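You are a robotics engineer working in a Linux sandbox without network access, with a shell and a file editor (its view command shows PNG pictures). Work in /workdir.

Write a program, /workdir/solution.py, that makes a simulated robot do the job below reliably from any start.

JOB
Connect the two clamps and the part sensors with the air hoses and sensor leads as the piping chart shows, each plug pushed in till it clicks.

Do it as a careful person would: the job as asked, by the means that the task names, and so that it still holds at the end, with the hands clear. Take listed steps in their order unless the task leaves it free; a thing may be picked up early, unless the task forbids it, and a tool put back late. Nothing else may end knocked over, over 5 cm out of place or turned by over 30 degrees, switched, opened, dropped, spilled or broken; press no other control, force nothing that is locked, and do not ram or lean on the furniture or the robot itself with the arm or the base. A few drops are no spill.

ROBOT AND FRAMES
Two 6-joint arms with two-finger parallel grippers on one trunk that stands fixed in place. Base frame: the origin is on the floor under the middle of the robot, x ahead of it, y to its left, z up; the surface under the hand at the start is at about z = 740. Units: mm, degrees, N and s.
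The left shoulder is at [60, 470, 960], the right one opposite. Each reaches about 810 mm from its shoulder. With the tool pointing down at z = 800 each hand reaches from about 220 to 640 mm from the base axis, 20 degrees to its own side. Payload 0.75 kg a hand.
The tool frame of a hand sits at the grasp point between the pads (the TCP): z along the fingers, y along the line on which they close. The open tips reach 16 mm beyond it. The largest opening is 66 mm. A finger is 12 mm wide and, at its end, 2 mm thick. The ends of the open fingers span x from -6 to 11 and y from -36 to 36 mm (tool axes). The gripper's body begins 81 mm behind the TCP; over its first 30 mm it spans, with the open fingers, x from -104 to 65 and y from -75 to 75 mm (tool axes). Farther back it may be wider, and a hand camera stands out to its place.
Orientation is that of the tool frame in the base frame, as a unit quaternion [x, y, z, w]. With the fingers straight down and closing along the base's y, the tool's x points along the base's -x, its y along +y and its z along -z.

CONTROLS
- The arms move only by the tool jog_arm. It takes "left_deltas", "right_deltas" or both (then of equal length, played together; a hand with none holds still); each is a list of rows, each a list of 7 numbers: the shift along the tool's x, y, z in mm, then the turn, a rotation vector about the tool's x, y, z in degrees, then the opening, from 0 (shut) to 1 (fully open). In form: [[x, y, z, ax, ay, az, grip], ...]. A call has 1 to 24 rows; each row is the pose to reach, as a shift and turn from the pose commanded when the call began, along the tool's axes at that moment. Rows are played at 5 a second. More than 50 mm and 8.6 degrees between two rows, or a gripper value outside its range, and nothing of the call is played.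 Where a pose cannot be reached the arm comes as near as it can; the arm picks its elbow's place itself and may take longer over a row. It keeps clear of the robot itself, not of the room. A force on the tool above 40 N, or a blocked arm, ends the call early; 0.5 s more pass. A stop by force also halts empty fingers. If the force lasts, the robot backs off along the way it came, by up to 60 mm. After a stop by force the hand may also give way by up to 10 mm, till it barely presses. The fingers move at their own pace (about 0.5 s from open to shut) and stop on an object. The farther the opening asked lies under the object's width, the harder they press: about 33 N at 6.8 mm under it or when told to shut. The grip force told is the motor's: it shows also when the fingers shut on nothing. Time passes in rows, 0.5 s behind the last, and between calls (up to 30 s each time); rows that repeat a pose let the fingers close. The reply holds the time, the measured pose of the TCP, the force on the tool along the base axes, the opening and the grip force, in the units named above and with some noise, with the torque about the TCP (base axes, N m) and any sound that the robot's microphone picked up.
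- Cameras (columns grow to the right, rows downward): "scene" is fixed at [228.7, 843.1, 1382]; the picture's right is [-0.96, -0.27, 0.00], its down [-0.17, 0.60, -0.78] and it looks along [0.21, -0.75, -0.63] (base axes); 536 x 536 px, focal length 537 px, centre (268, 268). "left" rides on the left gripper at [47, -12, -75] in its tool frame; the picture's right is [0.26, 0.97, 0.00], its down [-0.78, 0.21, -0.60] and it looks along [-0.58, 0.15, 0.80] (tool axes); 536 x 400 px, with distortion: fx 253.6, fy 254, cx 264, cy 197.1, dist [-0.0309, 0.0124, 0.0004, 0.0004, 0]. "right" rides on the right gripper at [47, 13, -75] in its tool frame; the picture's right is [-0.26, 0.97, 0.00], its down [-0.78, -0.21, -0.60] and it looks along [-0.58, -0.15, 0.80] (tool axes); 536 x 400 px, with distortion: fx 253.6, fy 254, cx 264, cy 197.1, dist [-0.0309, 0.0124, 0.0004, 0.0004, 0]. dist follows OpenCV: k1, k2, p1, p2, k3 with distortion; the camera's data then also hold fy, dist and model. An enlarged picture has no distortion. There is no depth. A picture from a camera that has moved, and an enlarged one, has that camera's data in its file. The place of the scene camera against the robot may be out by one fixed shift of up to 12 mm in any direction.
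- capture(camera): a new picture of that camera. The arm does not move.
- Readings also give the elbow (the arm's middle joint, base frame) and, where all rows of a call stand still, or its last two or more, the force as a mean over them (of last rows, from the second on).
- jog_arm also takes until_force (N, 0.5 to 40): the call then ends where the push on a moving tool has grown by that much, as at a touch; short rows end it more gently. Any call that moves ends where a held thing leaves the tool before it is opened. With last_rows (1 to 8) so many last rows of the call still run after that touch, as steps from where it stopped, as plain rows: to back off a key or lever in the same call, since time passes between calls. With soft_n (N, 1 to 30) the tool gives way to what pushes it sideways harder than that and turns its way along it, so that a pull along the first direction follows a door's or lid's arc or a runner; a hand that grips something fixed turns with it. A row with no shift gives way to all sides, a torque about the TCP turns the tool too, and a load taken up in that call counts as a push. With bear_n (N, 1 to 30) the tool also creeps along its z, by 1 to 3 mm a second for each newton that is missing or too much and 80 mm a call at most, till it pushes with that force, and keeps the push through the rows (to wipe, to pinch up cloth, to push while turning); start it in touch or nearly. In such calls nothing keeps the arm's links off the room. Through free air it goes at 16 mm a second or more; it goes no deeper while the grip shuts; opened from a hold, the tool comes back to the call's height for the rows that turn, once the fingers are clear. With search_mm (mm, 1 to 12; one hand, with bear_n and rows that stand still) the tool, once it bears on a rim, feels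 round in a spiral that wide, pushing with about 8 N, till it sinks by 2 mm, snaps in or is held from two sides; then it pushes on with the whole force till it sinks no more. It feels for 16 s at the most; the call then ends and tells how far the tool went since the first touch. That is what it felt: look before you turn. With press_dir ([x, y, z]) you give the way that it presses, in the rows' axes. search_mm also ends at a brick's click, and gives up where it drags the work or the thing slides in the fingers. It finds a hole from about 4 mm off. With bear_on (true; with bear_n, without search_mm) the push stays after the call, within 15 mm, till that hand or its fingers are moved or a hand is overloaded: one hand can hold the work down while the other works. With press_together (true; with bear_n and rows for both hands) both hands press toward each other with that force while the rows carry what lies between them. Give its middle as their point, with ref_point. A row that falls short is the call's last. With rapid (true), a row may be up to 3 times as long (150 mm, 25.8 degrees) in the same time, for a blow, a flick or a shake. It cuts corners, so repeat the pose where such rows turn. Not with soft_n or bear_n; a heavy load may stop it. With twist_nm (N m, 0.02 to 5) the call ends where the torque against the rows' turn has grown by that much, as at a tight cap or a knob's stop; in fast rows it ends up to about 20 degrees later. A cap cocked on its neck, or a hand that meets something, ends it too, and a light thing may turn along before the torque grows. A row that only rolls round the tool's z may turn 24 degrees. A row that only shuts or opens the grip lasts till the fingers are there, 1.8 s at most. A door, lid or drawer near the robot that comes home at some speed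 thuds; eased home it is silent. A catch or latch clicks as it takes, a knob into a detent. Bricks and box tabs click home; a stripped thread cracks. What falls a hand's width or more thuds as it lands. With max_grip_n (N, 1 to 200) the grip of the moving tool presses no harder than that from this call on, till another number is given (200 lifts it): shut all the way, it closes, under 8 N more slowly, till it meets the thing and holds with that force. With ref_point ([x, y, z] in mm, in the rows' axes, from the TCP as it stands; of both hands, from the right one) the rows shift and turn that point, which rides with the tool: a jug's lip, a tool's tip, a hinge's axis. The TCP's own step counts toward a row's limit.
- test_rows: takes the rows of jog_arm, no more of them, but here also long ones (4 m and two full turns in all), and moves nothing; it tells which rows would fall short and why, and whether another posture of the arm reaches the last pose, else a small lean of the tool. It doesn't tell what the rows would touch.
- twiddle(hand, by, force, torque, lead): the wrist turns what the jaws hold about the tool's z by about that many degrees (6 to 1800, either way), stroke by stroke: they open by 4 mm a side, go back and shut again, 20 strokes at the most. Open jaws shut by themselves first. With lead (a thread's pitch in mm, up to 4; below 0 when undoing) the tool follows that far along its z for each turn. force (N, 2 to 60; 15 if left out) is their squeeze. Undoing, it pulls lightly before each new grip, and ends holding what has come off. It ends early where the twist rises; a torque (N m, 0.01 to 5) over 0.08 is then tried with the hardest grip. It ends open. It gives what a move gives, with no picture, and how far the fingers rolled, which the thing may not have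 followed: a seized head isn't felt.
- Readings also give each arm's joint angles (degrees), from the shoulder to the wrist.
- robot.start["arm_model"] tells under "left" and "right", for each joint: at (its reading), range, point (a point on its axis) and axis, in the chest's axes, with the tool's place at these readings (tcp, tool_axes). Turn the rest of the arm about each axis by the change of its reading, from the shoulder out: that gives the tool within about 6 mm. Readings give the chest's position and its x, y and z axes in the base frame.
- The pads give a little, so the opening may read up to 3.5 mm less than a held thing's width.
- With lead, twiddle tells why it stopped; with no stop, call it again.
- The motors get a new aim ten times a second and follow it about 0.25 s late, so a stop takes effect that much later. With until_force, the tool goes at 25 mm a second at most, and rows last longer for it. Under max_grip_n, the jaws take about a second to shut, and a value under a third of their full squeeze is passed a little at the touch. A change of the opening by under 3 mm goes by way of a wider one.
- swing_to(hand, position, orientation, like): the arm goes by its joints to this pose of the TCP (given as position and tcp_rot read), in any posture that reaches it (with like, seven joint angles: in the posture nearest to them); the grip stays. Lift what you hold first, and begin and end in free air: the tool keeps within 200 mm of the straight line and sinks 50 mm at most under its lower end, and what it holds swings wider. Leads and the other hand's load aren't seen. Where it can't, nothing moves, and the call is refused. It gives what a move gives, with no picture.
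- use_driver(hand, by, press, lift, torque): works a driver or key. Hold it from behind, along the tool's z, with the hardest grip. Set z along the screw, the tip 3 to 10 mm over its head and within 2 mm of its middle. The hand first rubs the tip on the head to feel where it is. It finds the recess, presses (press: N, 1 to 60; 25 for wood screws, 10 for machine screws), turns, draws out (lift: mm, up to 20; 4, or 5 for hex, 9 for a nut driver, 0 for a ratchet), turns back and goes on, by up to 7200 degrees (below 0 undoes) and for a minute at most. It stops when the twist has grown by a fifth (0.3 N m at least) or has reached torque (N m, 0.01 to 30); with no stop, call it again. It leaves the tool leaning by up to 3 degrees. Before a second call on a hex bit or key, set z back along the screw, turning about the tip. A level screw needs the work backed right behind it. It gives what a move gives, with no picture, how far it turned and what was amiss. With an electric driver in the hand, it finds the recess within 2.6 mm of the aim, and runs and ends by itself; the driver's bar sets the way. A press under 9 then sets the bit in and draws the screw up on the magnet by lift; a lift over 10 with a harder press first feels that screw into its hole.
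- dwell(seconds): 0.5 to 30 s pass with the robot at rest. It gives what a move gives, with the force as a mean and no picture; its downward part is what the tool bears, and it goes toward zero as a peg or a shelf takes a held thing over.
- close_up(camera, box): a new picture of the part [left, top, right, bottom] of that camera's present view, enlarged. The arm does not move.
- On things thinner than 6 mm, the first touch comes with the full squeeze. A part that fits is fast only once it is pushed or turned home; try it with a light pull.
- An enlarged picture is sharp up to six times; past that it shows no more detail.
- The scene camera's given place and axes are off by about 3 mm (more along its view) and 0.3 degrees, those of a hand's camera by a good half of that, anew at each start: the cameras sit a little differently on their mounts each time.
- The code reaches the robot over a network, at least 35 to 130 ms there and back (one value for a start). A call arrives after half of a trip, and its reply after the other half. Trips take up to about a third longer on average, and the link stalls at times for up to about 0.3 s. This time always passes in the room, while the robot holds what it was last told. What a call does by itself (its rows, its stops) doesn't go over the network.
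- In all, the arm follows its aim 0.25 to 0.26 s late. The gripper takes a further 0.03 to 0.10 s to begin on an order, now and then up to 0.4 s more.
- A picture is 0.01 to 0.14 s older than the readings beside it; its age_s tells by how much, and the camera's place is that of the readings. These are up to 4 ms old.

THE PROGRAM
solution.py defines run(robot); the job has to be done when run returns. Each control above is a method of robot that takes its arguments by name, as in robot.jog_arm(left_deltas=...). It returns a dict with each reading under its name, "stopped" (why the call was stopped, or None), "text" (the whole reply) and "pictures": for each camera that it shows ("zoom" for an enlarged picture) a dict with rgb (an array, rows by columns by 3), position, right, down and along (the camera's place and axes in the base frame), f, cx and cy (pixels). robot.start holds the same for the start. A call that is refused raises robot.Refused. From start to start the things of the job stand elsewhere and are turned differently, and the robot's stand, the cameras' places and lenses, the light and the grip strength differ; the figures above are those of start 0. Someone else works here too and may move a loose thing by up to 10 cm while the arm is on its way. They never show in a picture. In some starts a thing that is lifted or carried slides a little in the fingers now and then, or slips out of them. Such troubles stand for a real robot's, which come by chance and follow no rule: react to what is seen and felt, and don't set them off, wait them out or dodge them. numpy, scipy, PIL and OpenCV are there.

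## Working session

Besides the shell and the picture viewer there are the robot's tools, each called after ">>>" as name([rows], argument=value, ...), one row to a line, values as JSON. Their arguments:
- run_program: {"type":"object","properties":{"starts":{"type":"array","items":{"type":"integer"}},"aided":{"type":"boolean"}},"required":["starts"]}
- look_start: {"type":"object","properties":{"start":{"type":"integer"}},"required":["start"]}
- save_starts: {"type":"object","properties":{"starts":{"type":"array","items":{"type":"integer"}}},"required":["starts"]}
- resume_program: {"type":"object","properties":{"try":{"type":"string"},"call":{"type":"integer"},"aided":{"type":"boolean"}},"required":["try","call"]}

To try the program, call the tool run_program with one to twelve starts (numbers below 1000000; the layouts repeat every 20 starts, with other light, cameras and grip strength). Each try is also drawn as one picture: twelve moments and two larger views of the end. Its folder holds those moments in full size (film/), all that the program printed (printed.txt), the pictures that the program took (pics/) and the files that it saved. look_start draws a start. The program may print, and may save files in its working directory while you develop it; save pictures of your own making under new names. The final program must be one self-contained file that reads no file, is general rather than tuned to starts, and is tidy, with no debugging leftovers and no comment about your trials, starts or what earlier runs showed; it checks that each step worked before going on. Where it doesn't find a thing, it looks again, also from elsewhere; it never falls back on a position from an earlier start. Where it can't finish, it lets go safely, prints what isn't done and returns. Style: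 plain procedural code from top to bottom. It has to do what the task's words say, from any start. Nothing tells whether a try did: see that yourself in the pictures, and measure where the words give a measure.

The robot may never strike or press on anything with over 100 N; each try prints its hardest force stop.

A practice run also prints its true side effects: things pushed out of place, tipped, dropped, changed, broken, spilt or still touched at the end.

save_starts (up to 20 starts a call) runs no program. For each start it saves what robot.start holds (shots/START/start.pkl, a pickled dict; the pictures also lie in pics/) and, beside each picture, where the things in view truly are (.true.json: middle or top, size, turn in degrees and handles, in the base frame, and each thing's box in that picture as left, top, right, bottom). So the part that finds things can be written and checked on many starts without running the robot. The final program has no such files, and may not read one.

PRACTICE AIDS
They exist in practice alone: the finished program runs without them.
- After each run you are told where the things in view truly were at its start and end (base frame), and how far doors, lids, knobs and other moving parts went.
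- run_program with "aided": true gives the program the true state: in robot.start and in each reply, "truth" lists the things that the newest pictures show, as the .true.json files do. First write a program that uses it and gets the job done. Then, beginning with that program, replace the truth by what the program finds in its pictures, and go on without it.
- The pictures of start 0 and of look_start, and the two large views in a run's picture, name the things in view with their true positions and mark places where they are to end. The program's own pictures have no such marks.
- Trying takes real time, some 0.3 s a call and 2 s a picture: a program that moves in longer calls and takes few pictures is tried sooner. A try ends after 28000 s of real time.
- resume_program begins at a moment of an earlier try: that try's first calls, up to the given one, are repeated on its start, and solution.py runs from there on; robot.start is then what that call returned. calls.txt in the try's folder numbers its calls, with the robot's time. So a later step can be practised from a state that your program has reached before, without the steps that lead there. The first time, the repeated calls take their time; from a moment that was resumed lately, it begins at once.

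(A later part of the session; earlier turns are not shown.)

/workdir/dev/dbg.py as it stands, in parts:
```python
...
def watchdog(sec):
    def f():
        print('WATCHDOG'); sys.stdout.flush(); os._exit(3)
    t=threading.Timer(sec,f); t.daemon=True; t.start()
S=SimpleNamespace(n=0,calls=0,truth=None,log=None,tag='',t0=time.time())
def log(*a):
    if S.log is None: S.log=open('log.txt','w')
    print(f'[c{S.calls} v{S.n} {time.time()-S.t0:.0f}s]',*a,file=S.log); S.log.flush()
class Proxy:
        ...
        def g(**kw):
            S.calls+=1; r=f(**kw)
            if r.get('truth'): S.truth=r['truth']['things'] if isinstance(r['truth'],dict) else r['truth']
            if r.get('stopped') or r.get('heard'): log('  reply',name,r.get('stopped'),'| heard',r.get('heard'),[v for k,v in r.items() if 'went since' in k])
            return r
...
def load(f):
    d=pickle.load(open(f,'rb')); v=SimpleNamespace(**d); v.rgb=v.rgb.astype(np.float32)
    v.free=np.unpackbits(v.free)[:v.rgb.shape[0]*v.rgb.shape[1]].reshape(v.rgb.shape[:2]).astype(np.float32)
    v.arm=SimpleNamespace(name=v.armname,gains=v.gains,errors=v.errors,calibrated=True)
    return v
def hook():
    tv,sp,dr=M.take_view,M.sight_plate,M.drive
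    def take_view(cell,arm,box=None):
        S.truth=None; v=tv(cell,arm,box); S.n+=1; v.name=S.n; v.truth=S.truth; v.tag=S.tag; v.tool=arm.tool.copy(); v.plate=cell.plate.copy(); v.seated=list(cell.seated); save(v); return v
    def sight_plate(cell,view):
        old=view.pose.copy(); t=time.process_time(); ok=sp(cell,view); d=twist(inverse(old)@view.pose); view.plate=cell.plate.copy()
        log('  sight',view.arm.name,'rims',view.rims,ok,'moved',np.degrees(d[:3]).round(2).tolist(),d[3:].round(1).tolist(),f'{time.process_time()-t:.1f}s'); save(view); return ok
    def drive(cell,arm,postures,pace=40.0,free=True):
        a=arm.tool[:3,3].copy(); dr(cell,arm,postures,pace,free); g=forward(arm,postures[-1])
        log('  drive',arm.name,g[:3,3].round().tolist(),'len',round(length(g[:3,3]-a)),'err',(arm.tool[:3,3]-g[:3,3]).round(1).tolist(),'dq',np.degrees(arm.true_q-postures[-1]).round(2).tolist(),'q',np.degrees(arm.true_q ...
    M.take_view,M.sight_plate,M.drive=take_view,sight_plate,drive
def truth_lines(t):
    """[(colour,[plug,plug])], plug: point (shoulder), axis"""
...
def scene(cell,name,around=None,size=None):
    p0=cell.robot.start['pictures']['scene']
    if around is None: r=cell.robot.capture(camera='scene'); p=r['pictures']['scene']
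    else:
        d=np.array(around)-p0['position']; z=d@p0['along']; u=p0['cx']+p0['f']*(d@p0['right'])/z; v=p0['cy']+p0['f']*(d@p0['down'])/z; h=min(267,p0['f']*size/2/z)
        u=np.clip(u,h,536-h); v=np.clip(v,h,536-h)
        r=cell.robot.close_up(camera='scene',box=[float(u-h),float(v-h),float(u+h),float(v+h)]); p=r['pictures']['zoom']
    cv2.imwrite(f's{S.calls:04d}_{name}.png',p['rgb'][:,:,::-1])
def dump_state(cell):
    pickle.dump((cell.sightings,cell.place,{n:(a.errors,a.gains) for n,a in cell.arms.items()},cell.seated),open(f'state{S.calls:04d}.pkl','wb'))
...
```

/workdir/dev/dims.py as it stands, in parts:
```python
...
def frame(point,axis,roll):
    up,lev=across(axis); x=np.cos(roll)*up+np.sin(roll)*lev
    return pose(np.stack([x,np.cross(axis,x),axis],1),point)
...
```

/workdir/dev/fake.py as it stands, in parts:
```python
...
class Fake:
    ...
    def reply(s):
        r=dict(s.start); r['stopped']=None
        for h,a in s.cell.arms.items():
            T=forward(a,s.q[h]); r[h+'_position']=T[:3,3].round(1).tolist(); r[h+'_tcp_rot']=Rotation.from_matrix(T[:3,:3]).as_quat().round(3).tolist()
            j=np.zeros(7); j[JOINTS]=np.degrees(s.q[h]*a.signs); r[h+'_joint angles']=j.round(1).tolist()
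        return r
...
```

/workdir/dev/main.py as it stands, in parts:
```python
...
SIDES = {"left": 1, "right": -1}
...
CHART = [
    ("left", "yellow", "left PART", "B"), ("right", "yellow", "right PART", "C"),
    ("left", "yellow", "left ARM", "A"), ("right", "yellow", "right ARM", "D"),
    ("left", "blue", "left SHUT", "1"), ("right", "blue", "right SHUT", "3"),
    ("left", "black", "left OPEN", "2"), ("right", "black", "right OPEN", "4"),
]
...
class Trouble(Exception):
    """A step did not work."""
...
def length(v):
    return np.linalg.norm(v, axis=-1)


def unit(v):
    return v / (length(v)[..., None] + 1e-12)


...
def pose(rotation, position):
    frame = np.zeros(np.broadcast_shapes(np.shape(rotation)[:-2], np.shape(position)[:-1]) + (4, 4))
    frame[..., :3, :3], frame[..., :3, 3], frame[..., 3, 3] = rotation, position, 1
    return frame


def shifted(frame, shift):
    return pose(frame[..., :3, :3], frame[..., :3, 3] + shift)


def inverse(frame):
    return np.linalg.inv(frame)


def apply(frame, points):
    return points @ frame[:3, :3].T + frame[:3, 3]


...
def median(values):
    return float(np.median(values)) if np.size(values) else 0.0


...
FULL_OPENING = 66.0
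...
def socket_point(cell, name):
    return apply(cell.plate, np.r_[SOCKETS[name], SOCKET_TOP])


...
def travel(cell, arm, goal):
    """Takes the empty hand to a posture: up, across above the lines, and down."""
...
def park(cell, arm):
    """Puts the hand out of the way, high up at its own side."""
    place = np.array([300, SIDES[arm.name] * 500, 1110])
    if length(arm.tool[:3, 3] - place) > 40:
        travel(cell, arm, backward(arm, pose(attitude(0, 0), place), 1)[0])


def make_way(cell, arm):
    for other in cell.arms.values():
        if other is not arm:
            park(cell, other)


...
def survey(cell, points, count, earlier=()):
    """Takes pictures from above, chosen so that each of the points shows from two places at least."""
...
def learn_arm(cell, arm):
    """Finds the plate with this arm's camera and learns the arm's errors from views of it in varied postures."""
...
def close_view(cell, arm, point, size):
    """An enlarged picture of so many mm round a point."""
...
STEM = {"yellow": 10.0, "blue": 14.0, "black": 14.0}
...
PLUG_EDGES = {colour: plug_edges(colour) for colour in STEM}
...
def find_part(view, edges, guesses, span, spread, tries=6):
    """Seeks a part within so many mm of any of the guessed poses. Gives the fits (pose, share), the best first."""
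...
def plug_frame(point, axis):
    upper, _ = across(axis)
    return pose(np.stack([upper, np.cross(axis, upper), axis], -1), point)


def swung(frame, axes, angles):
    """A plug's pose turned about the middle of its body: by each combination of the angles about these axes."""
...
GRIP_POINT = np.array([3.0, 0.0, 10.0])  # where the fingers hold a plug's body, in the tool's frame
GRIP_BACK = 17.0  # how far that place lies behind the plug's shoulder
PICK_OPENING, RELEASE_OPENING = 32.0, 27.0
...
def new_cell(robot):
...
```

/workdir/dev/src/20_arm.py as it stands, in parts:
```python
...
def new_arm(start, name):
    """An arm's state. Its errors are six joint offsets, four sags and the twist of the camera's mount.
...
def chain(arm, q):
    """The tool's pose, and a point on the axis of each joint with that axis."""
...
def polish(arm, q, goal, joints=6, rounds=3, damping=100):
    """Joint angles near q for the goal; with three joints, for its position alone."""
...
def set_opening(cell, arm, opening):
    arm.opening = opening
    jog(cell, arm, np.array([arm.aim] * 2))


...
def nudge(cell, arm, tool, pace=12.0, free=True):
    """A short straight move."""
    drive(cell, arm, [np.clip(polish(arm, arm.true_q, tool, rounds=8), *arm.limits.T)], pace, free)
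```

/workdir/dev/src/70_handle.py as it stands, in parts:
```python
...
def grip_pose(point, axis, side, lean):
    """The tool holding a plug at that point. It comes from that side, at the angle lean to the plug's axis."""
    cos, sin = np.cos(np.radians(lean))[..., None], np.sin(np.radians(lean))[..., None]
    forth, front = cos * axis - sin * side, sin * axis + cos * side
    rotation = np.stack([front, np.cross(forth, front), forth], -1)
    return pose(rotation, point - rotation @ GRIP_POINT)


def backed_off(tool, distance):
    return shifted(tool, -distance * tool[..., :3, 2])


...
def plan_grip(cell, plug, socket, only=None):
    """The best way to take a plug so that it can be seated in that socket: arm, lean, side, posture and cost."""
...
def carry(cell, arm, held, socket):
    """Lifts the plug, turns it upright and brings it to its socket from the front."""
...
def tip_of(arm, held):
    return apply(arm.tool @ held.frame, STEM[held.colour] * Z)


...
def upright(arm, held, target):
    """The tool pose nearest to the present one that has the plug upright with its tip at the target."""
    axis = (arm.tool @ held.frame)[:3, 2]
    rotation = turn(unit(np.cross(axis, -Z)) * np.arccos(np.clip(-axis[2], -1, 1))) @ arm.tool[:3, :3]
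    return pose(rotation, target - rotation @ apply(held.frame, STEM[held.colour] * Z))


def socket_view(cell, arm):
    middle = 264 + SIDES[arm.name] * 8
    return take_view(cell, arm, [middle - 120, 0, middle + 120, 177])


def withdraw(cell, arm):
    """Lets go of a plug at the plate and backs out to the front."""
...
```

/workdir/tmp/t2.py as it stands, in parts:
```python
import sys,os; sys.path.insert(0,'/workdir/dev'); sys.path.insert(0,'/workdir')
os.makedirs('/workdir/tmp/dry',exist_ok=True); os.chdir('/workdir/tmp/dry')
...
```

```bash
cd /workdir; python3 - <<'E'
p='/workdir/dev/dbg.py'; s=open(p).read()
s=s.replace('''    M.take_view,M.sight_plate,M.drive=take_view,sight_plate,drive''','''    jg,ic,sh,ss=M.jog,M.inch,M.see_held,M.see_socket; S.jogs=open('jogs.pkl','wb')
    def jog(cell,arm,aims,**o):
        r=jg(cell,arm,aims,**o); pickle.dump((S.calls,arm.name,arm.q,polish(arm,arm.q,aims[-1],rounds=6),r[arm.name+'_wrist_force'],r[arm.name+'_moment'],r['time'],S.tag,arm.lags.copy()),S.jogs); S.jogs.flush(); return r
    def inch(cell,arm,held,target,*a,**k):
        q0=arm.q; ic(cell,arm,held,target,*a,**k); ax=(arm.tool@held.frame)[:3,2]
        log('   inch h',round(target[2]-S.mouth[2],1),'err',(tip_of(arm,held)-target).round(1).tolist(),'tilt',np.degrees(ax[:2]).round(1).tolist(),'dq',np.degrees(arm.q-q0).round(2).tolist(),'F',cell.reply[arm.name+'_wrist_force'])
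    def see_held(view,held):
        ok=sh(view,held); a=held.frame[:3,2]; log('  held',round(held.share,2),apply(held.frame,STEM[held.colour]*Z),np.degrees([np.arctan2(a[0],a[2]),a[1]]),'w',view.arm.width); return ok
    def see_socket(cell,view,name,guess,span,held):
        m=ss(cell,view,name,guess,span,held); log('  socket',round(view.share,2),None if m is None else (m-socket_point(cell,name),'TIP',tip_of(view.arm,held)-m))
        if m is not None: S.mouth=m
        return m
    S.mouth=np.zeros(3)
    M.take_view,M.sight_plate,M.drive,M.jog,M.inch,M.see_held,M.see_socket=take_view,sight_plate,drive,jog,inch,see_held,see_socket''')
open(p,'w').write(s)
E
cat > dev/exp015.py <<'E'
import sys; sys.path.insert(0,'/workdir/dev')
from dbg import *
def take(cell,p,socket):
    c=p.colour; g=M.plan_grip(cell,p,socket); arm=g.arm
    log('PICK',c,socket,apply(inverse(cell.plate),p.point),'axis',p.axis.round(2).tolist(),'cost',round(g.cost,1),arm.name,g.lean,g.side.round(2).tolist())
    if g.cost>50: raise Trouble('no plan')
    M.make_way(cell,arm); arm.opening=FULL_OPENING; M.travel(cell,arm,g.q)
    S.tag='pre '+c; v=M.close_view(cell,arm,p.point-10*p.axis,80)
    F=plug_frame(p.point,p.axis); ray=unit(p.point-v.pose[:3,3])
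    W,s=find_part(v,PLUG_EDGES[c],swung(F,(p.axis,ray),((0,20,40),(-10,-5,0,5,10))),14,(0.2,0.2,0.2,5,5,5))[0]
    log('near',s,W[:3,3]-p.point); point,axis=W[:3,3],W[:3,2]
    tool=grip_pose(point-GRIP_BACK*axis,axis,unit(g.side-axis*(g.side@axis)),np.array(g.lean))
    arm.opening=PICK_OPENING; M.nudge(cell,arm,backed_off(tool,18)); M.nudge(cell,arm,tool,8,False)
    held=SimpleNamespace(colour=c,frame=inverse(arm.tool)@W,share=1); log('before',held.frame[:3,3]-GRIP_BACK*held.frame[:3,2]-GRIP_POINT); held.frame[1,3]=0
    M.set_opening(cell,arm,0.0)
    M.nudge(cell,arm,shifted(arm.tool,40*Z),15)
    S.tag='held '+c; v=M.socket_view(cell,arm)
    if not M.see_held(v,held): raise Trouble('missed')
    return arm,held
def look(cell,arm,held,socket,mouth,span,tag):
    S.tag=tag+' '+held.colour; v=M.socket_view(cell,arm); M.see_held(v,held); m=M.see_socket(cell,v,socket,mouth,span,held)
    return mouth if m is None else m
def insert(cell,arm,held,socket):
    mouth=socket_point(cell,socket)
    for attempt in range(3):
        mouth=look(cell,arm,held,socket,mouth,8,'hover')
        M.nudge(cell,arm,upright(arm,held,mouth+8*Z),8)
        M.inch(cell,arm,held,mouth+5*Z)
        mouth=look(cell,arm,held,socket,mouth,4,'low')
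        for h in (3,1.5,1,1,1):
            M.inch(cell,arm,held,mouth+h*Z)
            if h<2 and length((tip_of(arm,held)-mouth)[:2])<0.5: break
        M.inch(cell,arm,held,mouth-4*Z,2,False)
        mouth=look(cell,arm,held,socket,mouth,3,'in')
        if (tip_of(arm,held)-mouth)[2]<-2:
            for extra in (0,4,8,12,16):
                M.inch(cell,arm,held,mouth-(STEM[held.colour]+extra)*Z,3,False)
                heard=cell.reply.get('heard')
                look(cell,arm,held,socket,mouth,3,'push')
                if heard and 'snap' in str(heard): return True
        M.nudge(cell,arm,shifted(arm.tool,(mouth[2]+12-tip_of(arm,held)[2])*Z),8)
    return False
def run(robot):
    watchdog(1200); hook()
    cell=M.new_cell(Proxy(robot))
    for arm in cell.arms.values(): M.learn_arm(cell,arm)
    dump_state(cell)
    for sname,c,dev,mid in (CHART[0],CHART[4],CHART[6]):
        side=SIDES[sname]
        for socket in (dev,mid):
          try:
            pts=apply(cell.plate,np.mgrid[-290:-19:30,0:521:40,8:9].reshape(3,-1).T*[1,side,1])
            S.tag='survey'; views=M.survey(cell,pts,2)
            scene(cell,socket.replace(' ',''),apply(cell.plate,np.array([-80,side*220,60])),650)
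            lines=[l for cc,l in truth_lines(S.truth)+sum([truth_lines(v.truth) for v in views],[]) if cc==c and len(l)==2]
            loc=lambda p: apply(inverse(cell.plate),p.point)*[1,side,1]
            if socket==dev:
                lines=[l for l in lines if all(p.tilt>20 for p in l) and loc(l[0])[1]+loc(l[1])[1]>0]
                l=max(lines,key=lambda l:loc(l[0])[0]+loc(l[1])[0]); p=min(l,key=lambda p:loc(p)[1])
            else:
                l=[l for l in lines if min(length(p.point-socket_point(cell,dev)) for p in l)<12][0]; p=max(l,key=lambda p:length(p.point-socket_point(cell,dev)))
            arm,held=take(cell,p,socket); M.carry(cell,arm,held,socket); dump_state(cell); pickle.dump(held,open(f'held{S.calls:04d}.pkl','wb'))
            ok=insert(cell,arm,held,socket); log('RESULT',socket,ok)
            if not ok: return
            cell.seated[socket]=c; M.withdraw(cell,arm)
          except (Trouble,IndexError,ValueError,AttributeError) as e:
            log('TROUBLE',repr(e)); scene(cell,'trouble')
            for arm in cell.arms.values():
                if arm.opening<20: M.set_opening(cell,arm,30)
            break
    for arm in cell.arms.values(): M.park(cell,arm)
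    scene(cell,'end',apply(cell.plate,np.array([0,0,100])),750); print(cell.seated)
E
cp dev/exp015.py solution.py; cat tmp/t2.py | head -30
```

```text
import sys,os; sys.path.insert(0,'/workdir/dev'); sys.path.insert(0,'/workdir')
os.makedirs('/workdir/tmp/dry',exist_ok=True); os.chdir('/workdir/tmp/dry')
from dbg import *
import fake, json
n=int(sys.argv[1])
def sp(cell,view): view.rims=100; cell.sightings[view.arm.name].append(0); cell.place=np.array([508,2,740,-0.02]); cell.plate=plate_pose(cell.place); return True
M.sight_plate=sp
T=json.load(open(f'/workdir/shots/{n}/pics/000_scene.true.json'))['things']
oc=fake.Fake.capture
def cap(s,camera): r=oc(s,camera) if camera!='scene' else dict(pictures=dict(scene=s.start['pictures']['scene'],zoom=s.start['pictures']['scene'])); r['truth']=T; return r
fake.Fake.capture=cap
import solution
f=fake.Fake(n); solution.run(f); print('rows',f.rows)
```

>>> run_program(starts=[0,5,10], aided=true)

```text
start 0: the program ran to its end; ended at 117 s after 73 calls; force stops 0; side effects: cl yellow line3 b is still touched; picture: runs/015_start0/film.png
truly, at the start (base frame, mm): blue air hose middle [259.0, 287.0, 744.0]; blue hose plug middle [262.0, 462.0, 748.0], turned -80.0 degrees; blue hose plug middle [256.0, 112.0, 748.0], turned -119.0 degrees; black air hose middle [296.0, 238.0, 744.0]; black hose plug middle [302.0, 413.0, 748.0], turned -129.0 degrees; black hose plug middle [290.0, 63.0, 748.0], turned -74.0 degrees; yellow sensor lead middle [387.0, 290.0, 744.0]; yellow sensor plug middle [372.0, 469.0, 748.0], turned -180.0 degrees; yellow sensor plug middle [407.0, 113.0, 748.0], turned -17.0 degrees; yellow sensor lead middle [403.0, 198.0, 744.0]; yellow sensor plug middle [411.0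, 377.0, 748.0], turned -109.0 degrees; yellow sensor plug middle [393.0, 20.0, 748.0], turned -88.0 degrees; blue air hose middle [249.0, -128.0, 744.0]; blue hose plug middle [233.0, 46.0, 748.0], turned -75.0 degrees; blue hose plug middle [265.0, -302.0, 748.0], turned -110.0 degrees; black air hose middle [279.0, -212.0, 744.0]
truly, at the end (base frame, mm): blue air hose middle [259.0, 287.0, 744.0]; blue hose plug middle [262.0, 462.0, 748.0], turned -80.0 degrees; blue hose plug middle [256.0, 112.0, 748.0], turned -119.0 degrees; black air hose middle [296.0, 238.0, 744.0]; black hose plug middle [302.0, 413.0, 748.0], turned -129.0 degrees; black hose plug middle [290.0, 63.0, 748.0], turned -74.0 degrees; yellow sensor lead middle [421.0, 305.0, 751.0]; yellow sensor plug middle [372.0, 473.0, 748.0], turned -67.0 degrees; yellow sensor plug middle [419.0, 129.0, 748.0], turned -135.0 degrees; yellow sensor lead middle [486.0, 253.0, 823.0]; yellow sensor plug middle [425.0, 385.0, 748.0], turned -1.0 degrees; yellow sensor plug middle [554.0, 161.0, 828.0], turned -168.0 degrees; blue air hose middle [249.0, -128.0, 744.0]; blue hose plug middle [233.0, 46.0, 748.0], turned -75.0 degrees; blue hose plug middle [265.0, -302.0, 748.0], turned -110.0 degrees; black air hose middle [279.0, -212.0, 744.0]

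start 5: the program ran to its end; ended at 307 s after 241 calls; force stops 0; side effects: none; picture: runs/015_start5/film.png
truly, at the start (base frame, mm): blue air hose middle [251.0, 210.0, 744.0]; blue hose plug middle [252.0, 385.0, 748.0], turned -79.0 degrees; blue hose plug middle [250.0, 35.0, 748.0], turned -118.0 degrees; black air hose middle [301.0, 236.0, 744.0]; black hose plug middle [303.0, 411.0, 748.0], turned -128.0 degrees; black hose plug middle [299.0, 61.0, 748.0], turned -72.0 degrees; yellow sensor lead middle [353.0, 221.0, 744.0]; yellow sensor plug middle [351.0, 400.0, 748.0], turned -105.0 degrees; yellow sensor plug middle [355.0, 42.0, 748.0], turned -72.0 degrees; yellow sensor lead middle [414.0, 296.0, 744.0]; yellow sensor plug middle [421.0, 118.0, 748.0], turned -101.0 degrees; blue air hose middle [264.0, -226.0, 744.0]; blue hose plug middle [268.0, -51.0, 748.0], turned -80.0 degrees; blue hose plug middle [261.0, -401.0, 748.0], turned -119.0 degrees; black air hose middle [303.0, -222.0, 744.0]; black hose plug middle [303.0, -47.0, 748.0], turned -126.0 degrees
truly, at the end (base frame, mm): blue air hose middle [466.0, 110.0, 893.0]; blue hose plug middle [472.0, 54.0, 801.0], turned 93.0 degrees; blue hose plug middle [472.0, 157.0, 801.0], turned 160.0 degrees; black air hose middle [424.0, 302.0, 849.0]; black hose plug middle [338.0, 402.0, 759.0], turned 73.0 degrees; black hose plug middle [472.0, 210.0, 801.0], turned 149.0 degrees; yellow sensor lead middle [342.0, 221.0, 744.0]; yellow sensor plug middle [351.0, 400.0, 748.0], turned -147.0 degrees; yellow sensor plug middle [355.0, 43.0, 748.0], turned -90.0 degrees; yellow sensor lead middle [529.0, 276.0, 828.0]; yellow sensor plug middle [452.0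, 408.0, 753.0], turned 15.0 degrees; yellow sensor plug middle [553.0, 162.0, 803.0], turned -160.0 degrees; blue air hose middle [264.0, -226.0, 744.0]; blue hose plug middle [268.0, -51.0, 748.0], turned -80.0 degrees; blue hose plug middle [261.0, -401.0, 748.0], turned -119.0 degrees; black air hose middle [303.0, -222.0, 744.0]
{'left PART': 'yellow', 'left SHUT': 'blue', '1': 'blue', 'left OPEN': 'black'}

start 10: the program ran to its end; ended at 295 s after 260 calls; force stops 2, the hardest at 47 N; side effects: cl black line1 b is still touched; picture: runs/015_start10/film.png
truly, at the start (base frame, mm): blue air hose middle [285.0, 162.0, 744.0]; blue hose plug middle [285.0, 337.0, 748.0], turned -79.0 degrees; blue hose plug middle [285.0, -13.0, 748.0], turned -118.0 degrees; black air hose middle [407.0, 251.0, 744.0]; black hose plug middle [403.0, 426.0, 748.0], turned -126.0 degrees; black hose plug middle [411.0, 76.0, 748.0], turned -70.0 degrees; yellow sensor lead middle [381.0, 173.0, 744.0]; yellow sensor plug middle [370.0, 352.0, 748.0], turned -102.0 degrees; yellow sensor plug middle [392.0, -6.0, 748.0], turned -70.0 degrees; yellow sensor lead middle [430.0, 170.0, 744.0]; yellow sensor plug middle [421.0, 349.0, 748.0], turned -103.0 degrees; yellow sensor plug middle [439.0, -9.0, 748.0], turned -70.0 degrees; blue air hose middle [303.0, -294.0, 744.0]; blue hose plug middle [308.0, -119.0, 748.0], turned -81.0 degrees; blue hose plug middle [297.0, -469.0, 748.0], turned -120.0 degrees; black air hose middle [353.0, -272.0, 744.0]
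truly, at the end (base frame, mm): blue air hose middle [477.0, 180.0, 866.0]; blue hose plug middle [419.0, 256.0, 764.0], turned 87.0 degrees; blue hose plug middle [522.0, 107.0, 801.0], turned 140.0 degrees; black air hose middle [496.0, 269.0, 858.0]; black hose plug middle [452.0, 393.0, 760.0], turned -5.0 degrees; black hose plug middle [523.0, 159.0, 826.0], turned -146.0 degrees; yellow sensor lead middle [383.0, 173.0, 744.0]; yellow sensor plug middle [374.0, 351.0, 748.0], turned -109.0 degrees; yellow sensor plug middle [372.0, -6.0, 748.0], turned -66.0 degrees; yellow sensor lead middle [577.0, 248.0, 774.0]; yellow sensor plug middle [457.0, 374.0, 750.0], turned 41.0 degrees; yellow sensor plug middle [673.0, 104.0, 752.0], turned -139.0 degrees; blue air hose middle [303.0, -294.0, 744.0]; blue hose plug middle [308.0, -119.0, 748.0], turned -81.0 degrees; blue hose plug middle [297.0, -469.0, 748.0], turned -120.0 degrees; black air hose middle [353.0, -272.0, 744.0]
```

```bash
cd /workdir; sed -n '/PICK/,$p' runs/015_start0/log.txt | cut -c1-210 | grep -v 'sight' | head -70
```

```text
[c31 v12 78s] PICK yellow left PART [-113.9    3.5    8. ] axis [-0.05, -1.0, -0.0] cost 2.0 left 56.0 [0.0, -0.0, 1.0]
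[c33 v12 86s]   drive left [395.0, 57.0, 792.0] len 353 err [-2.0, -1.5, 0.6] dq [-0.16, 0.1, -0.41, 0.48, 0.77, -0.54] q [-42.0, 38.0, 94.0, -49.0, 36.0, -91.0] F [0.0, 1.1, 2.9]
[c34 v13 87s] near 0.7932098765432098 [-5.8  2.6  1.7]
[c35 v13 88s]   drive left [388.0, 45.0, 771.0] len 24 err [2.5, -1.0, 1.2] dq [0.09, 0.03, -0.21, -0.4, -0.27, 0.41] q [-43.0, 41.0, 93.0, -52.0, 33.0, -89.0] F [-2.9, 2.8, 2.8]
[c36 v13 89s]   drive left [388.0, 35.0, 756.0] len 19 err [-0.9, 0.6, -0.1] dq [-0.1, -0.19, 0.4, -0.11, -0.36, -0.06] q [-44.0, 44.0, 91.0, -53.0, 32.0, -89.0] F [-5.9, 5.0, 3.9]
[c36 v13 89s] before [ 0.5 -0.9  0.3]
[c38 v13 93s]   drive left [387.0, 35.0, 796.0] len 40 err [0.1, 1.8, -4.9] dq [-0.02, 0.47, -0.09, 0.93, -0.17, -0.55] q [-44.0, 39.0, 91.0, -46.0, 35.0, -96.0] F [6.0, -4.8, -5.0]
[c39 v14 94s]   held 0.8 [26.   0.2 25.2] [56.4  0.2] w 16.3
[c41 v14 105s]   drive left [540.0, 164.0, 841.0] len 205 err [-3.5, -1.0, 0.6] dq [-0.29, -0.43, 0.34, -0.94, -0.04, 0.68] q [-47.0, 39.0, 93.0, 81.0, 45.0, -118.0] F [-6.0, 5.5, 1.7]
[c42 v15 107s]   held 0.76 [25.4  0.  25.4] [57.  -0.2] w 16.3
[c42 v15 107s]   socket 0.59 (array([ 0.5, -0.6, -0. ]), 'TIP', array([-3.8, -0.5, 13.9]))
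[c43 v15 109s]   drive left [540.0, 163.0, 835.0] len 7 err [0.6, -0.6, -0.7] dq [0.09, 0.08, -0.18, -0.24, -0.31, 0.14] q [-47.0, 41.0, 92.0, 83.0, 45.0, -120.0] F [-4.6, 4.3, 1.7]
[c44 v15 110s]    inch h 5.0 err [0.8, -0.4, 1.8] tilt [-0.1, -0.1] dq [0.02, 0.1, -0.03, 0.17, 0.06, -0.04] F [-3.3, 3.4, 1.9]
[c45 v16 111s]   held 0.75 [25.9  0.  25.3] [57.2 -0.1] w 16.3
[c45 v16 111s]   socket 0.53 (array([ 0.4, -0.7, -0.2]), 'TIP', array([ 0.6, -0.4,  6.7]))
[c46 v16 113s]    inch h 3.0 err [0.2, -0.0, 0.5] tilt [-0.4, -0.1] dq [-0.01, 0.37, 0.0, 0.22, 0.02, -0.44] F [-3.8, 2.7, 3.0]
[c47 v16 114s]    inch h 1.5 err [1.4, -0.5, 2.3] tilt [0.0, -0.6] dq [0.02, 0.12, -0.06, 0.58, 0.07, -1.14] F [-1.7, 1.4, 3.5]
[c48 v16 116s]    inch h 1.0 err [-0.6, -0.0, -1.3] tilt [-1.0, -0.5] dq [-0.0, 0.32, -0.46, -1.82, -0.04, 1.43] F [-4.4, 4.4, 3.6]
[c49 v16 116s]    inch h 1.0 err [-0.3, 0.1, -1.2] tilt [-1.1, -0.5] dq [0.02, 0.05, -0.13, -0.15, 0.06, 0.15] F [-2.1, 1.7, 1.7]
[c50 v16 118s]    inch h -4.0 err [-0.4, -0.2, 2.1] tilt [-0.9, -0.2] dq [-0.09, 0.28, 0.01, 0.51, 0.11, -0.29] F [-3.9, 2.0, 5.2]
[c51 v17 119s]   held 0.7 [25.8  0.1 25.6] [57.1 -0.1] w 16.3
[c51 v17 119s]   socket 0.59 (array([ 0.5, -0.7, -0.4]), 'TIP', array([-0.2, -0. , -1.7]))
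[c52 v17 121s]   drive left [540.0, 163.0, 839.0] len 14 err [-0.8, 2.0, -4.8] dq [-0.02, 0.57, -0.09, -0.25, 0.45, -0.02] q [-47.0, 41.0, 91.0, 80.0, 46.0, -118.0] F [5.2, -5.2, -5.5]
[c53 v18 122s]   held 0.75 [25.7  0.  25.6] [57.3 -0.2] w 16.3
[c53 v18 122s]   socket 0.57 (array([ 0.5, -0.7,  0.1]), 'TIP', array([-1.2,  2.3,  6.7]))
[c54 v18 124s]   drive left [540.0, 163.0, 836.0] len 2 err [-0.2, 0.8, -0.8] dq [0.13, -0.09, 0.12, -0.34, -0.29, 0.89] q [-47.0, 41.0, 92.0, 82.0, 46.0, -119.0] F [1.0, -0.1, 2.2]
[c55 v18 126s]    inch h 5.0 err [-0.3, 0.3, 0.2] tilt [-0.0, 0.0] dq [-0.1, 0.36, 0.03, 0.78, 0.14, -1.42] F [1.3, 0.2, 1.9]
[c56 v19 127s]   held 0.75 [26.  -0.1 25.5] [57.3 -0.2] w 16.3
[c56 v19 127s]   socket 0.55 (array([ 0.2, -1. , -0.3]), 'TIP', array([-0.2,  0.5,  5.4]))
[c57 v19 128s]    inch h 3.0 err [0.4, -0.4, -0.1] tilt [0.3, 0.1] dq [-0.06, 0.46, -0.01, 0.99, -0.01, -0.92] F [2.1, -0.5, 1.3]
[c58 v19 130s]    inch h 1.5 err [-0.1, -0.6, -0.4] tilt [0.3, 0.2] dq [-0.08, 0.22, -0.0, 0.15, 0.04, -0.16] F [0.9, 0.4, 2.1]
[c59 v19 131s]    inch h 1.0 err [-0.5, -0.4, -0.3] tilt [0.2, 0.2] dq [0.0, -0.01, 0.08, -0.03, -0.04, -0.01] F [0.5, -1.2, 1.2]
[c60 v19 132s]    inch h 1.0 err [-0.5, 0.5, -0.1] tilt [0.4, 0.3] dq [-0.03, 0.03, 0.02, 0.08, 0.3, -0.11] F [0.2, 0.7, 1.5]
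[c61 v19 133s]    inch h 1.0 err [0.1, 0.1, 0.3] tilt [0.7, 0.0] dq [0.0, -0.0, 0.05, 0.39, -0.01, -0.63] F [1.4, -1.4, 1.0]
[c62 v19 135s]    inch h -4.0 err [-0.1, -0.1, 2.3] tilt [0.9, -0.0] dq [-0.08, 0.44, 0.01, 0.62, 0.13, -0.92] F [0.6, 1.4, 4.4]
[c63 v20 136s]   held 0.71 [25.8  0.1 25.5] [57.2 -0.1] w 16.3
[c63 v20 136s]   socket 0.6 (array([ 0.4, -0.8, -0.3]), 'TIP', array([-0.2, -0.1, -1.4]))
[c64 v20 139s]   drive left [539.0, 163.0, 839.0] len 13 err [-0.8, 0.8, 0.6] dq [-0.03, -0.18, 0.22, -0.08, 0.13, -0.01] q [-47.0, 41.0, 92.0, 83.0, 47.0, -121.0] F [5.3, -5.0, -5.0]
[c65 v21 140s]   held 0.8 [25.7  0.2 25.3] [57.5 -0.1] w 16.3
[c65 v21 141s]   socket 0.53 (array([ 0.3, -1. ,  0.5]), 'TIP', array([-1. ,  0.9, 11.9]))
[c66 v21 143s]   drive left [540.0, 163.0, 836.0] len 4 err [-1.1, -1.1, -0.6] dq [-0.04, -0.14, 0.17, -0.2, -0.44, 0.19] q [-47.0, 41.0, 92.0, 82.0, 46.0, -120.0] F [-4.9, 4.1, 1.4]
[c67 v21 145s]    inch h 5.0 err [-0.6, 0.3, -0.9] tilt [-0.6, -0.0] dq [0.22, 0.33, -0.02, 0.1, -0.24, 0.01] F [-5.2, 4.8, 2.2]
[c68 v22 146s]   held 0.76 [25.7  0.1 25.4] [57.3 -0.2] w 16.3
[c68 v22 146s]   socket 0.56 (array([ 0.4, -0.8,  0. ]), 'TIP', array([-0.7,  0.1,  4.6]))
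[c69 v22 147s]    inch h 3.0 err [1.6, -0.7, -0.1] tilt [-0.1, -0.2] dq [0.07, 0.56, -0.48, 0.54, 0.1, -0.7] F [-4.6, 4.7, 2.6]
[c70 v22 149s]    inch h 1.5 err [-0.4, 0.3, -0.8] tilt [-0.8, 0.2] dq [-0.02, 0.04, -0.03, -1.05, -0.05, 1.2] F [-3.3, 4.8, 0.8]
[c71 v22 150s]    inch h -4.0 err [1.2, -0.2, 3.6] tilt [-0.3, -0.1] dq [0.04, 0.35, -0.07, 0.98, 0.02, -1.22] F [-6.3, 3.2, 5.4]
[c72 v23 152s]   held 0.7 [26.   0.4 25. ] [58.4  0.3] w 16.3
[c72 v23 152s]   socket 0.59 (array([ 0.6, -0.7,  0. ]), 'TIP', array([ 0.5, -0.2, -0.5]))
[c73 v23 155s]   drive left [541.0, 163.0, 839.0] len 12 err [1.2, -0.9, 2.8] dq [0.01, -0.15, -0.14, 0.29, 0.05, -0.71] q [-47.0, 41.0, 91.0, 82.0, 46.0, -119.0] F [3.2, -3.8, -4.6]
[c73 v23 155s] RESULT left PART False
```

```bash
cd /workdir; grep -v 'sight\|drive' runs/015_start5/log.txt | cut -c1-170 | head -90
```

```text
[c30 v12 75s] PICK yellow left PART [-91.  100.9   8.4] axis [0.14, -0.99, -0.0] cost 5.7 left 50.0 [-0.49, -0.07, 0.87]
[c33 v13 83s] near 0.5929203539823009 [0.3 2.2 2.6]
[c35 v13 85s] before [-4.4  5.4  3.2]
[c38 v14 90s]   held 0.65 [19.8  0.7 30.3] [51.1  0.4] w 14.4
[c41 v15 100s]   held 0.64 [20.   1.3 30.7] [51.7  0.1] w 14.4
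[c41 v15 100s]   socket 0.57 (array([-1.2, -1.3, -0.5]), 'TIP', array([-3. ,  0.5, 11.6]))
[c43 v15 103s]    inch h 5.0 err [0.9, -0.3, 0.6] tilt [0.1, -0.0] dq [-0.25, 0.32, -0.06, 0.71, -0.18, -0.56] F [-2.9, 3.3, 3.0]
[c44 v16 104s]   held 0.66 [20.1  1.1 30.6] [51.8  0. ] w 14.4
[c44 v16 104s]   socket 0.55 (array([-1.2, -1.5, -0.5]), 'TIP', array([ 0.9, -0.4,  5.6]))
[c45 v16 105s]    inch h 3.0 err [0.1, -0.1, 0.3] tilt [-0.1, -0.2] dq [-0.09, 0.25, 0.0, 0.03, -0.18, -0.38] F [-4.0, 3.5, 1.4]
[c46 v16 106s]    inch h 1.5 err [-0.4, -0.1, 0.0] tilt [-0.3, -0.2] dq [-0.04, 0.22, -0.16, -0.43, -0.1, 0.16] F [-4.7, 3.6, 2.3]
[c47 v16 108s]    inch h -4.0 err [0.4, -0.0, 2.2] tilt [-0.1, -0.1] dq [0.04, 0.51, -0.0, 1.19, 0.07, -1.06] F [-3.9, 3.7, 3.3]
[c48 v17 109s]   held 0.58 [19.9  1.  30.7] [51.6  0. ] w 14.4
[c48 v17 109s]   socket 0.6 (array([-1. , -1.7, -0.5]), 'TIP', array([ 0.4,  0. , -1.7]))
[c50 v18 112s]   held 0.61 [20.   1.2 30.2] [51.7  0.1] w 14.4
[c50 v18 112s]   socket 0.56 (array([-1.1, -1.4, -0.5]), 'TIP', array([-1.3, -1.2,  8.6]))
[c52 v18 115s]    inch h 5.0 err [1.0, -0.2, 1.2] tilt [-0.2, -0.4] dq [0.57, 0.02, 0.02, 0.74, 1.56, 0.32] F [3.8, -4.3, -3.1]
[c53 v19 116s]   held 0.65 [20.   1.  30.6] [51.8 -0.1] w 14.4
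[c53 v19 116s]   socket 0.56 (array([-1.2, -1.6, -0.4]), 'TIP', array([ 1.4, -0.2,  5.9]))
[c54 v19 117s]    inch h 3.0 err [0.7, -1.2, 1.8] tilt [0.1, 0.3] dq [-0.01, -0.01, 0.68, 2.52, 0.57, -0.71] F [2.8, -2.9, -1.2]
[c55 v19 118s]    inch h 1.5 err [0.1, -0.8, 1.4] tilt [-0.1, 0.0] dq [0.19, -0.02, 0.4, 0.8, 0.62, -0.85] F [3.4, -3.4, -1.1]
[c56 v19 119s]    inch h 1.0 err [-0.8, 0.7, -2.1] tilt [-0.9, -0.2] dq [0.49, 0.02, 0.4, 0.12, 1.26, 0.16] F [3.6, -4.5, -3.2]
[c57 v19 121s]    inch h 1.0 err [-0.2, 0.6, 0.5] tilt [-0.5, -0.2] dq [0.06, -0.33, 0.29, 0.89, 0.14, -0.43] F [5.8, -5.4, -4.2]
[c58 v19 122s]    inch h 1.0 err [0.8, 0.0, 2.2] tilt [-0.3, -0.0] dq [0.09, -0.13, 0.02, 0.59, 0.23, 0.07] F [4.4, -5.4, -4.2]
[c59 v19 123s]    inch h -4.0 err [-0.5, 0.4, 1.8] tilt [-1.4, -0.0] dq [1.03, -0.18, 0.92, 1.89, 3.15, 0.13] F [4.1, -3.6, -2.0]
[c60 v20 125s]   held 0.55 [19.6  0.6 31.1] [51.1 -0.6] w 14.4
[c60 v20 125s]   socket 0.59 (array([-1.3, -1.6, -0.4]), 'TIP', array([ 0.2, -0. , -2.2]))
[c61 v20 126s]    inch h -10.0 err [0.2, -0.0, 4.9] tilt [-1.7, -0.3] dq [1.43, -0.43, 0.92, 3.13, 4.06, 0.36] F [2.7, -3.7, 1.2]
[c62 v21 128s]   held 0.54 [19.4  0.9 31.1] [50.2 -0.3] w 14.4
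[c62 v21 128s]   socket 0.62 (array([-1.2, -1.3, -0.6]), 'TIP', array([ 0.3, -0. , -4.8]))
[c63 v21 130s]    inch h -13.9 err [1.3, -0.3, 7.4] tilt [-0.2, -0.2] dq [-0.04, 0.36, 0.16, 2.8, -0.23, -2.58] F [-6.6, 3.3, 12.5]
[c64 v22 131s]   held 0.49 [20.   1.1 30. ] [51.6  0.2] w 14.4
[c64 v22 131s]   socket 0.59 (array([-1.3, -1.5, -0.5]), 'TIP', array([ 0.1,  0. , -6.4]))
[c65 v22 134s]   reply jog_arm None | heard snap []
[c65 v22 134s]    inch h -18.0 err [1.2, -0.4, 8.0] tilt [-1.1, 0.1] dq [0.01, 0.66, 0.02, 2.93, -0.28, -3.37] F [-7.8, 4.4, 12.1]
[c66 v23 135s]   held 0.45 [20.7  1.2 29.2] [53.9  0.6] w 14.4
[c66 v23 135s]   socket 0.63 (array([-1.2, -1.6, -0.5]), 'TIP', array([  0.1,   0. , -10. ]))
[c66 v23 135s] RESULT left PART True
[c73 v25 147s] TROUBLE IndexError('list index out of range')
[c79 v27 153s] PICK blue left SHUT [-263.9   20.6    8.5] axis [0.0, -1.0, -0.0] cost 3.1 left 68.0 [0.21, -0.0, 0.98]
[c82 v28 160s] near 0.8384879725085911 [0.7 2.4 3.6]
[c84 v28 163s] before [-0.1 -0.1  2.6]
[c87 v29 168s]   held 0.83 [31.5  0.9 23.4] [68.3  0.1] w 16.0
[c90 v30 179s]   held 0.78 [31.2  1.2 23.7] [68.7 -0.1] w 16.0
[c90 v30 179s]   socket 0.64 (array([-0.9, -1.1, -0. ]), 'TIP', array([ 0.2,  0.2, 10.8]))
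[c92 v30 181s]    inch h 5.0 err [0.1, 0.4, -0.2] tilt [0.2, 0.1] dq [-0.1, 0.92, -0.08, 0.61, 0.5, -0.61] F [-2.2, 3.9, 2.1]
[c93 v31 182s]   held 0.76 [31.6  0.8 23.6] [68.8 -0.2] w 16.0
[c93 v31 182s]   socket 0.66 (array([-1. , -1.2, -0. ]), 'TIP', array([0. , 0. , 4.4]))
[c94 v31 183s]    inch h 3.0 err [-0.3, -0.1, 0.1] tilt [0.1, 0.0] dq [-0.05, 0.21, -0.05, 0.02, 0.06, -0.17] F [-1.2, 5.3, 3.5]
[c95 v31 184s]    inch h 1.5 err [0.5, 0.1, 1.9] tilt [0.5, 0.3] dq [-0.01, 0.16, -0.02, 0.39, 0.32, -0.06] F [-2.1, 3.8, 2.5]
[c96 v31 186s]    inch h -4.0 err [0.2, -0.6, 1.0] tilt [0.9, 0.2] dq [-0.1, 1.09, -0.05, 1.0, 0.28, -1.57] F [-1.8, 3.8, 4.0]
[c97 v32 187s]   held 0.6 [31.8  1.1 22.9] [69.4 -0.3] w 16.0
[c97 v32 187s]   socket 0.71 (array([-0.8, -1.3, -0. ]), 'TIP', array([-0.8, -0.4, -3. ]))
[c98 v32 189s]    inch h -14.0 err [-0.8, -0.6, 5.6] tilt [1.0, -0.1] dq [-0.25, 1.35, -0.51, 0.44, 1.06, -1.39] F [-6.2, 6.1, 8.5]
[c99 v33 190s]   held 0.58 [31.7  1.1 23.1] [70.1  0.1] w 16.0
[c99 v33 190s]   socket 0.67 (array([-0.3, -1.4, -0.1]), 'TIP', array([-1. , -0.4, -8.3]))
[c100 v33 192s]    inch h -17.9 err [2.4, -0.4, 8.4] tilt [1.5, -0.3] dq [0.04, 0.98, -0.81, 0.25, 1.15, -1.09] F [-6.2, 5.1, 11.1]
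[c101 v34 195s]   held 0.61 [32.9  1.5 19.8] [76.8  0.2] w 14.8
[c101 v34 195s]   socket 0.55 (array([ 0.1, -1.2, -0.3]), 'TIP', array([-2. , -0.7, -9.4]))
[c102 v34 198s]    inch h -21.7 err [1.6, -0.3, 11.6] tilt [0.4, -0.4] dq [-0.73, 2.92, -0.12, 4.33, 5.33, -4.39] F [-8.1, 8.7, 14.4]
[c103 v35 200s]   held 0.62 [33.3  1.4 17.7] [80.9  0.9] w 14.4
[c103 v35 200s]   socket 0.62 (array([-0.6, -1.6, -0.3]), 'TIP', array([ -0.7,  -0.4, -10. ]))
[c104 v35 202s]   reply jog_arm None | heard snap []
[c104 v35 202s]    inch h -25.7 err [0.8, -0.7, 11.2] tilt [0.5, -0.2] dq [-0.63, 3.31, -1.38, 1.82, 4.73, -3.08] F [-8.8, 8.5, 14.4]
[c105 v36 204s]   held 0.45 [32.8  1.5 16.4] [82.4  1. ] w 14.4
[c105 v36 204s]   socket 0.28 None
[c105 v36 204s] RESULT left SHUT True
[c113 v38 222s] PICK blue 1 [-209.9  340.8   12. ] axis [-0.64, 0.47, -0.6] cost 1.8 left 56.0 [-0.54, 0.27, 0.79]
[c116 v39 230s] near 0.6857142857142857 [0.1 2.6 1.7]
[c118 v39 233s] before [-0.8  0.5 -0.3]
[c121 v40 240s]   held 0.8 [28.9  1.1 26.9] [56.3  0.1] w 15.6
[c123 v41 253s]   held 0.77 [29.   1.  26.8] [56.2  0.3] w 15.6
[c123 v41 253s]   socket 0.69 (array([ 0.2, -0.7,  0.3]), 'TIP', array([ 1.5, -1.1,  9.5]))
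[c125 v41 257s]    inch h 5.0 err [0.0, 0.1, 0.1] tilt [0.4, -0.2] dq [-0.03, 0.01, 0.86, 1.18, -0.46, -1.3] F [2.1, -5.8, -2.6]
[c126 v42 258s]   held 0.72 [29.1  0.6 26.9] [56.5  0.2] w 15.6
[c126 v42 258s]   socket 0.73 (array([ 0. , -1. ,  0.4]), 'TIP', array([ 0.3, -0. ,  5. ]))
[c127 v42 261s]    inch h 3.0 err [-0.9, -0.0, -3.3] tilt [-0.2, 0.1] dq [-0.0, 0.47, 0.06, 0.15, -0.41, 0.21] F [-1.3, 1.3, 1.0]
[c128 v42 262s]    inch h 1.5 err [-0.2, 2.9, -0.8] tilt [0.1, 0.8] dq [-0.02, -0.01, 0.04, 0.01, 0.79, 0.36] F [-1.3, 0.9, 1.5]
[c129 v42 264s]    inch h 1.0 err [-0.4, -0.6, -0.9] tilt [-0.0, -0.2] dq [0.02, 0.01, 0.01, 0.37, -0.82, -0.93] F [0.3, -3.5, 1.3]
[c130 v42 265s]    inch h 1.0 err [0.7, -0.8, 0.3] tilt [0.5, -0.1] dq [-0.02, 0.03, 0.01, 0.69, 0.19, -0.4] F [0.9, -1.0, 0.9]
[c131 v42 267s]    inch h 1.0 err [0.4, 2.6, -0.6] tilt [0.3, 0.2] dq [0.04, -0.03, 0.16, -0.5, 0.48, 0.22] F [-0.9, 0.7, 1.4]
[c132 v42 269s]    inch h -4.0 err [-0.4, -1.3, 2.0] tilt [0.1, -0.7] dq [-0.03, 0.23, -0.01, 0.52, -0.9, -1.01] F [-1.5, 1.3, 2.9]
[c133 v43 270s]   held 0.6 [28.4  1.3 27.1] [55.6  0.3] w 15.6
[c133 v43 270s]   socket 0.75 (array([-0.1, -0.8,  0.5]), 'TIP', array([ 0.2, -0.8, -1.6]))
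[c135 v44 275s]   held 0.76 [28.6  1.3 26.9] [56.2  0.4] w 15.6
[c135 v44 275s]   socket 0.67 (array([ 0.4, -0.4,  0.3]), 'TIP', array([-1. , -1.3, 13.3]))
[c137 v44 279s]    inch h 5.0 err [0.0, -0.0, 1.1] tilt [0.2, -0.2] dq [0.09, 0.54, -0.1, 0.57, -0.03, -0.74] F [-3.1, 3.9, 2.3]
[c138 v45 280s]   held 0.78 [28.7  1.3 27. ] [56.3  0.4] w 15.6
[c138 v45 280s]   socket 0.72 (array([ 0.1, -0.7,  0.5]), 'TIP', array([0.2, 0.3, 5.8]))
[c139 v45 282s]    inch h 3.0 err [0.8, -0.2, 0.3] tilt [0.1, 0.1] dq [-0.01, 0.49, -0.38, 0.09, 0.05, 0.31] F [-3.9, 6.8, 2.1]
```

```bash
cd /workdir; cat > tmp/t4.py <<'E'
import sys,glob; sys.path.insert(0,'/workdir/dev')
from dbg import *
import matplotlib; matplotlib.use('Agg')
E
python3 tmp/t4.py 2>&1 | tail -1; cat > tmp/t4.py <<'E'
import sys,glob; sys.path.insert(0,'/workdir/dev')
from dbg import *
np.set_printoptions(precision=2)
def jogs(run):
    f=open(f'/workdir/runs/{run}/jogs.pkl','rb'); out=[]
    while True:
        try: out.append(pickle.load(f))
        except EOFError: return out
def arms(n):
    st=pickle.load(open(f'/workdir/shots/{n%20}/start.pkl','rb')); return {k:new_arm(st,k) for k in SIDES}
if __name__=='__main__':
  for n in (0,5,10):
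    J=jogs(f'015_start{n}'); A=arms(n); rows=[]
    for c,name,q,aq,F,Mo,t,tag,lags in J:
        if name!='left': continue
        tool,pts,ax=chain(A[name],q); tau=np.cross(ax,tool[:3,3]-pts)@F/1000+ax@Mo
        lever=(np.cross(tool[:3,3]-120*tool[:3,2]-pts,-Z)*ax).sum(-1)/1000
        rows.append((aq-q,tau,lever))
    d,tau,lev=[np.array(x) for x in zip(*rows)]
    for j in range(6):
        ok=np.abs(d[:,j])<0.15
        for _ in range(3):
            Xm=np.c_[tau[:,j],np.ones(len(d)),lev[:,j]]; co=np.linalg.lstsq(Xm[ok],d[ok,j],rcond=None)[0]; r=d[:,j]-Xm@co; ok=np.abs(r)<3*1.5*np.median(np.abs(r))
        print(n,j,'kp',round(-1/co[0],1),'off deg',np.degrees(co[1:]),'res',np.degrees(r[ok].std()).round(2),'sd',np.degrees(d[:,j].std()).round(2),'n',ok.sum(),len(ok))
E
python3 tmp/t4.py;  grep -v 'sight\|drive\|inch\|socket\|held' runs/015_start10/log.txt | cut -c1-170 | head -40
```

```text
ModuleNotFoundError: No module named 'matplotlib'
0 0 kp -466.0 off deg [-0.08  0.  ] res 0.31 sd 0.32 n 40 40
0 1 kp 121.5 off deg [ 1.27 -2.4 ] res 0.37 sd 0.59 n 40 40
0 2 kp 171.4 off deg [ 1.54 -5.76] res 0.18 sd 0.46 n 40 40
0 3 kp -303.3 off deg [ 0.4  -7.69] res 0.3 sd 0.36 n 40 40
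0 4 kp 6821.4 off deg [ 0.1  -5.47] res 0.19 sd 0.25 n 39 40
0 5 kp 11.1 off deg [-0.31 -0.  ] res 0.37 sd 0.54 n 40 40
5 0 kp 307.2 off deg [0.04 0.  ] res 0.31 sd 3.36 n 144 148
5 1 kp 186.0 off deg [ 0.74 -1.85] res 0.39 sd 1.32 n 143 148
5 2 kp 212.7 off deg [ 0.5  -1.34] res 0.26 sd 2.27 n 143 148
5 3 kp 129.7 off deg [ 0.52 -8.  ] res 0.46 sd 9.03 n 142 148
5 4 kp 304.0 off deg [-0.12 -5.4 ] res 0.34 sd 5.76 n 145 148
5 5 kp 23.0 off deg [-0.34 -0.  ] res 0.48 sd 5.51 n 144 148
10 0 kp 526.6 off deg [-0.04  0.  ] res 0.38 sd 0.39 n 159 159
10 1 kp 233.1 off deg [ 0.3  -0.21] res 0.39 sd 0.99 n 154 159
10 2 kp 231.0 off deg [ 0.71 -3.64] res 0.4 sd 0.52 n 159 159
10 3 kp 303.5 off deg [ 0.24 11.71] res 0.65 sd 0.87 n 157 159
10 4 kp 223.2 off deg [0.33 5.83] res 0.38 sd 0.59 n 156 159
10 5 kp 14.7 off deg [ 0.07 -0.  ] res 0.72 sd 1.04 n 155 159
[c30 v12 77s] PICK yellow left PART [-115.8   31.3    6.5] axis [0.05, -1.0, -0.0] cost 1.6 left 56.0 [0.0, 0.0, 1.0]
[c33 v13 83s] near 0.7608695652173914 [-3.8 -1.6  3.7]
[c35 v13 85s] before [ 1.1  0.1 -0.7]
[c66 v24 139s]   reply jog_arm stopped in row 3 (left hand): the force on the tool passed its limit at 47 N (the readings are from after the stop); the commanded pose is 
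[c66 v24 139s] TROUBLE Trouble('the left arm was stopped: stopped in row 3 (left hand): the force on the tool passed its limit at 47 N (the readings are from after the st
[c74 v26 149s] PICK blue left SHUT [-270.6   29.3    6.2] axis [0.0, -1.0, -0.0] cost 1.6 left 62.0 [0.0, -0.0, 1.0]
[c76 v27 152s] near 0.7824773413897281 [-4.4 -0.9  2.1]
[c78 v27 154s] before [-0.6 -0.1 -0.3]
[c136 v46 268s]   reply jog_arm None | heard snap []
[c137 v47 269s] RESULT left SHUT True
[c145 v49 286s] PICK blue 1 [-180.3  342.4    9.8] axis [-0.59, 0.45, -0.67] cost 1.7 left 56.0 [-0.59, 0.32, 0.74]
[c148 v50 293s] near 0.723404255319149 [-7.3 -1.   3.5]
[c150 v50 297s] before [ 1.7  1.1 -0.1]
[c192 v64 380s]   reply jog_arm stopped in row 1 (left hand): the force on the tool passed its limit at 40 N (the readings are from after the stop); the commanded pose is
[c192 v64 380s] TROUBLE Trouble('the left arm was stopped: stopped in row 1 (left hand): the force on the tool passed its limit at 40 N (the readings are from after the s
[c195 v64 388s]   reply jog_arm None | heard pop []
[c200 v66 394s] PICK black left OPEN [-177.6  120.4    6.1] axis [0.0, -1.0, -0.0] cost 1.8 left 62.0 [0.0, -0.0, 1.0]
[c202 v67 398s] near 0.7272727272727273 [-5.4 -2.1  2.8]
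[c204 v67 402s] before [-0.5  0.9 -0. ]
[c260 v87 530s] RESULT left OPEN False
```

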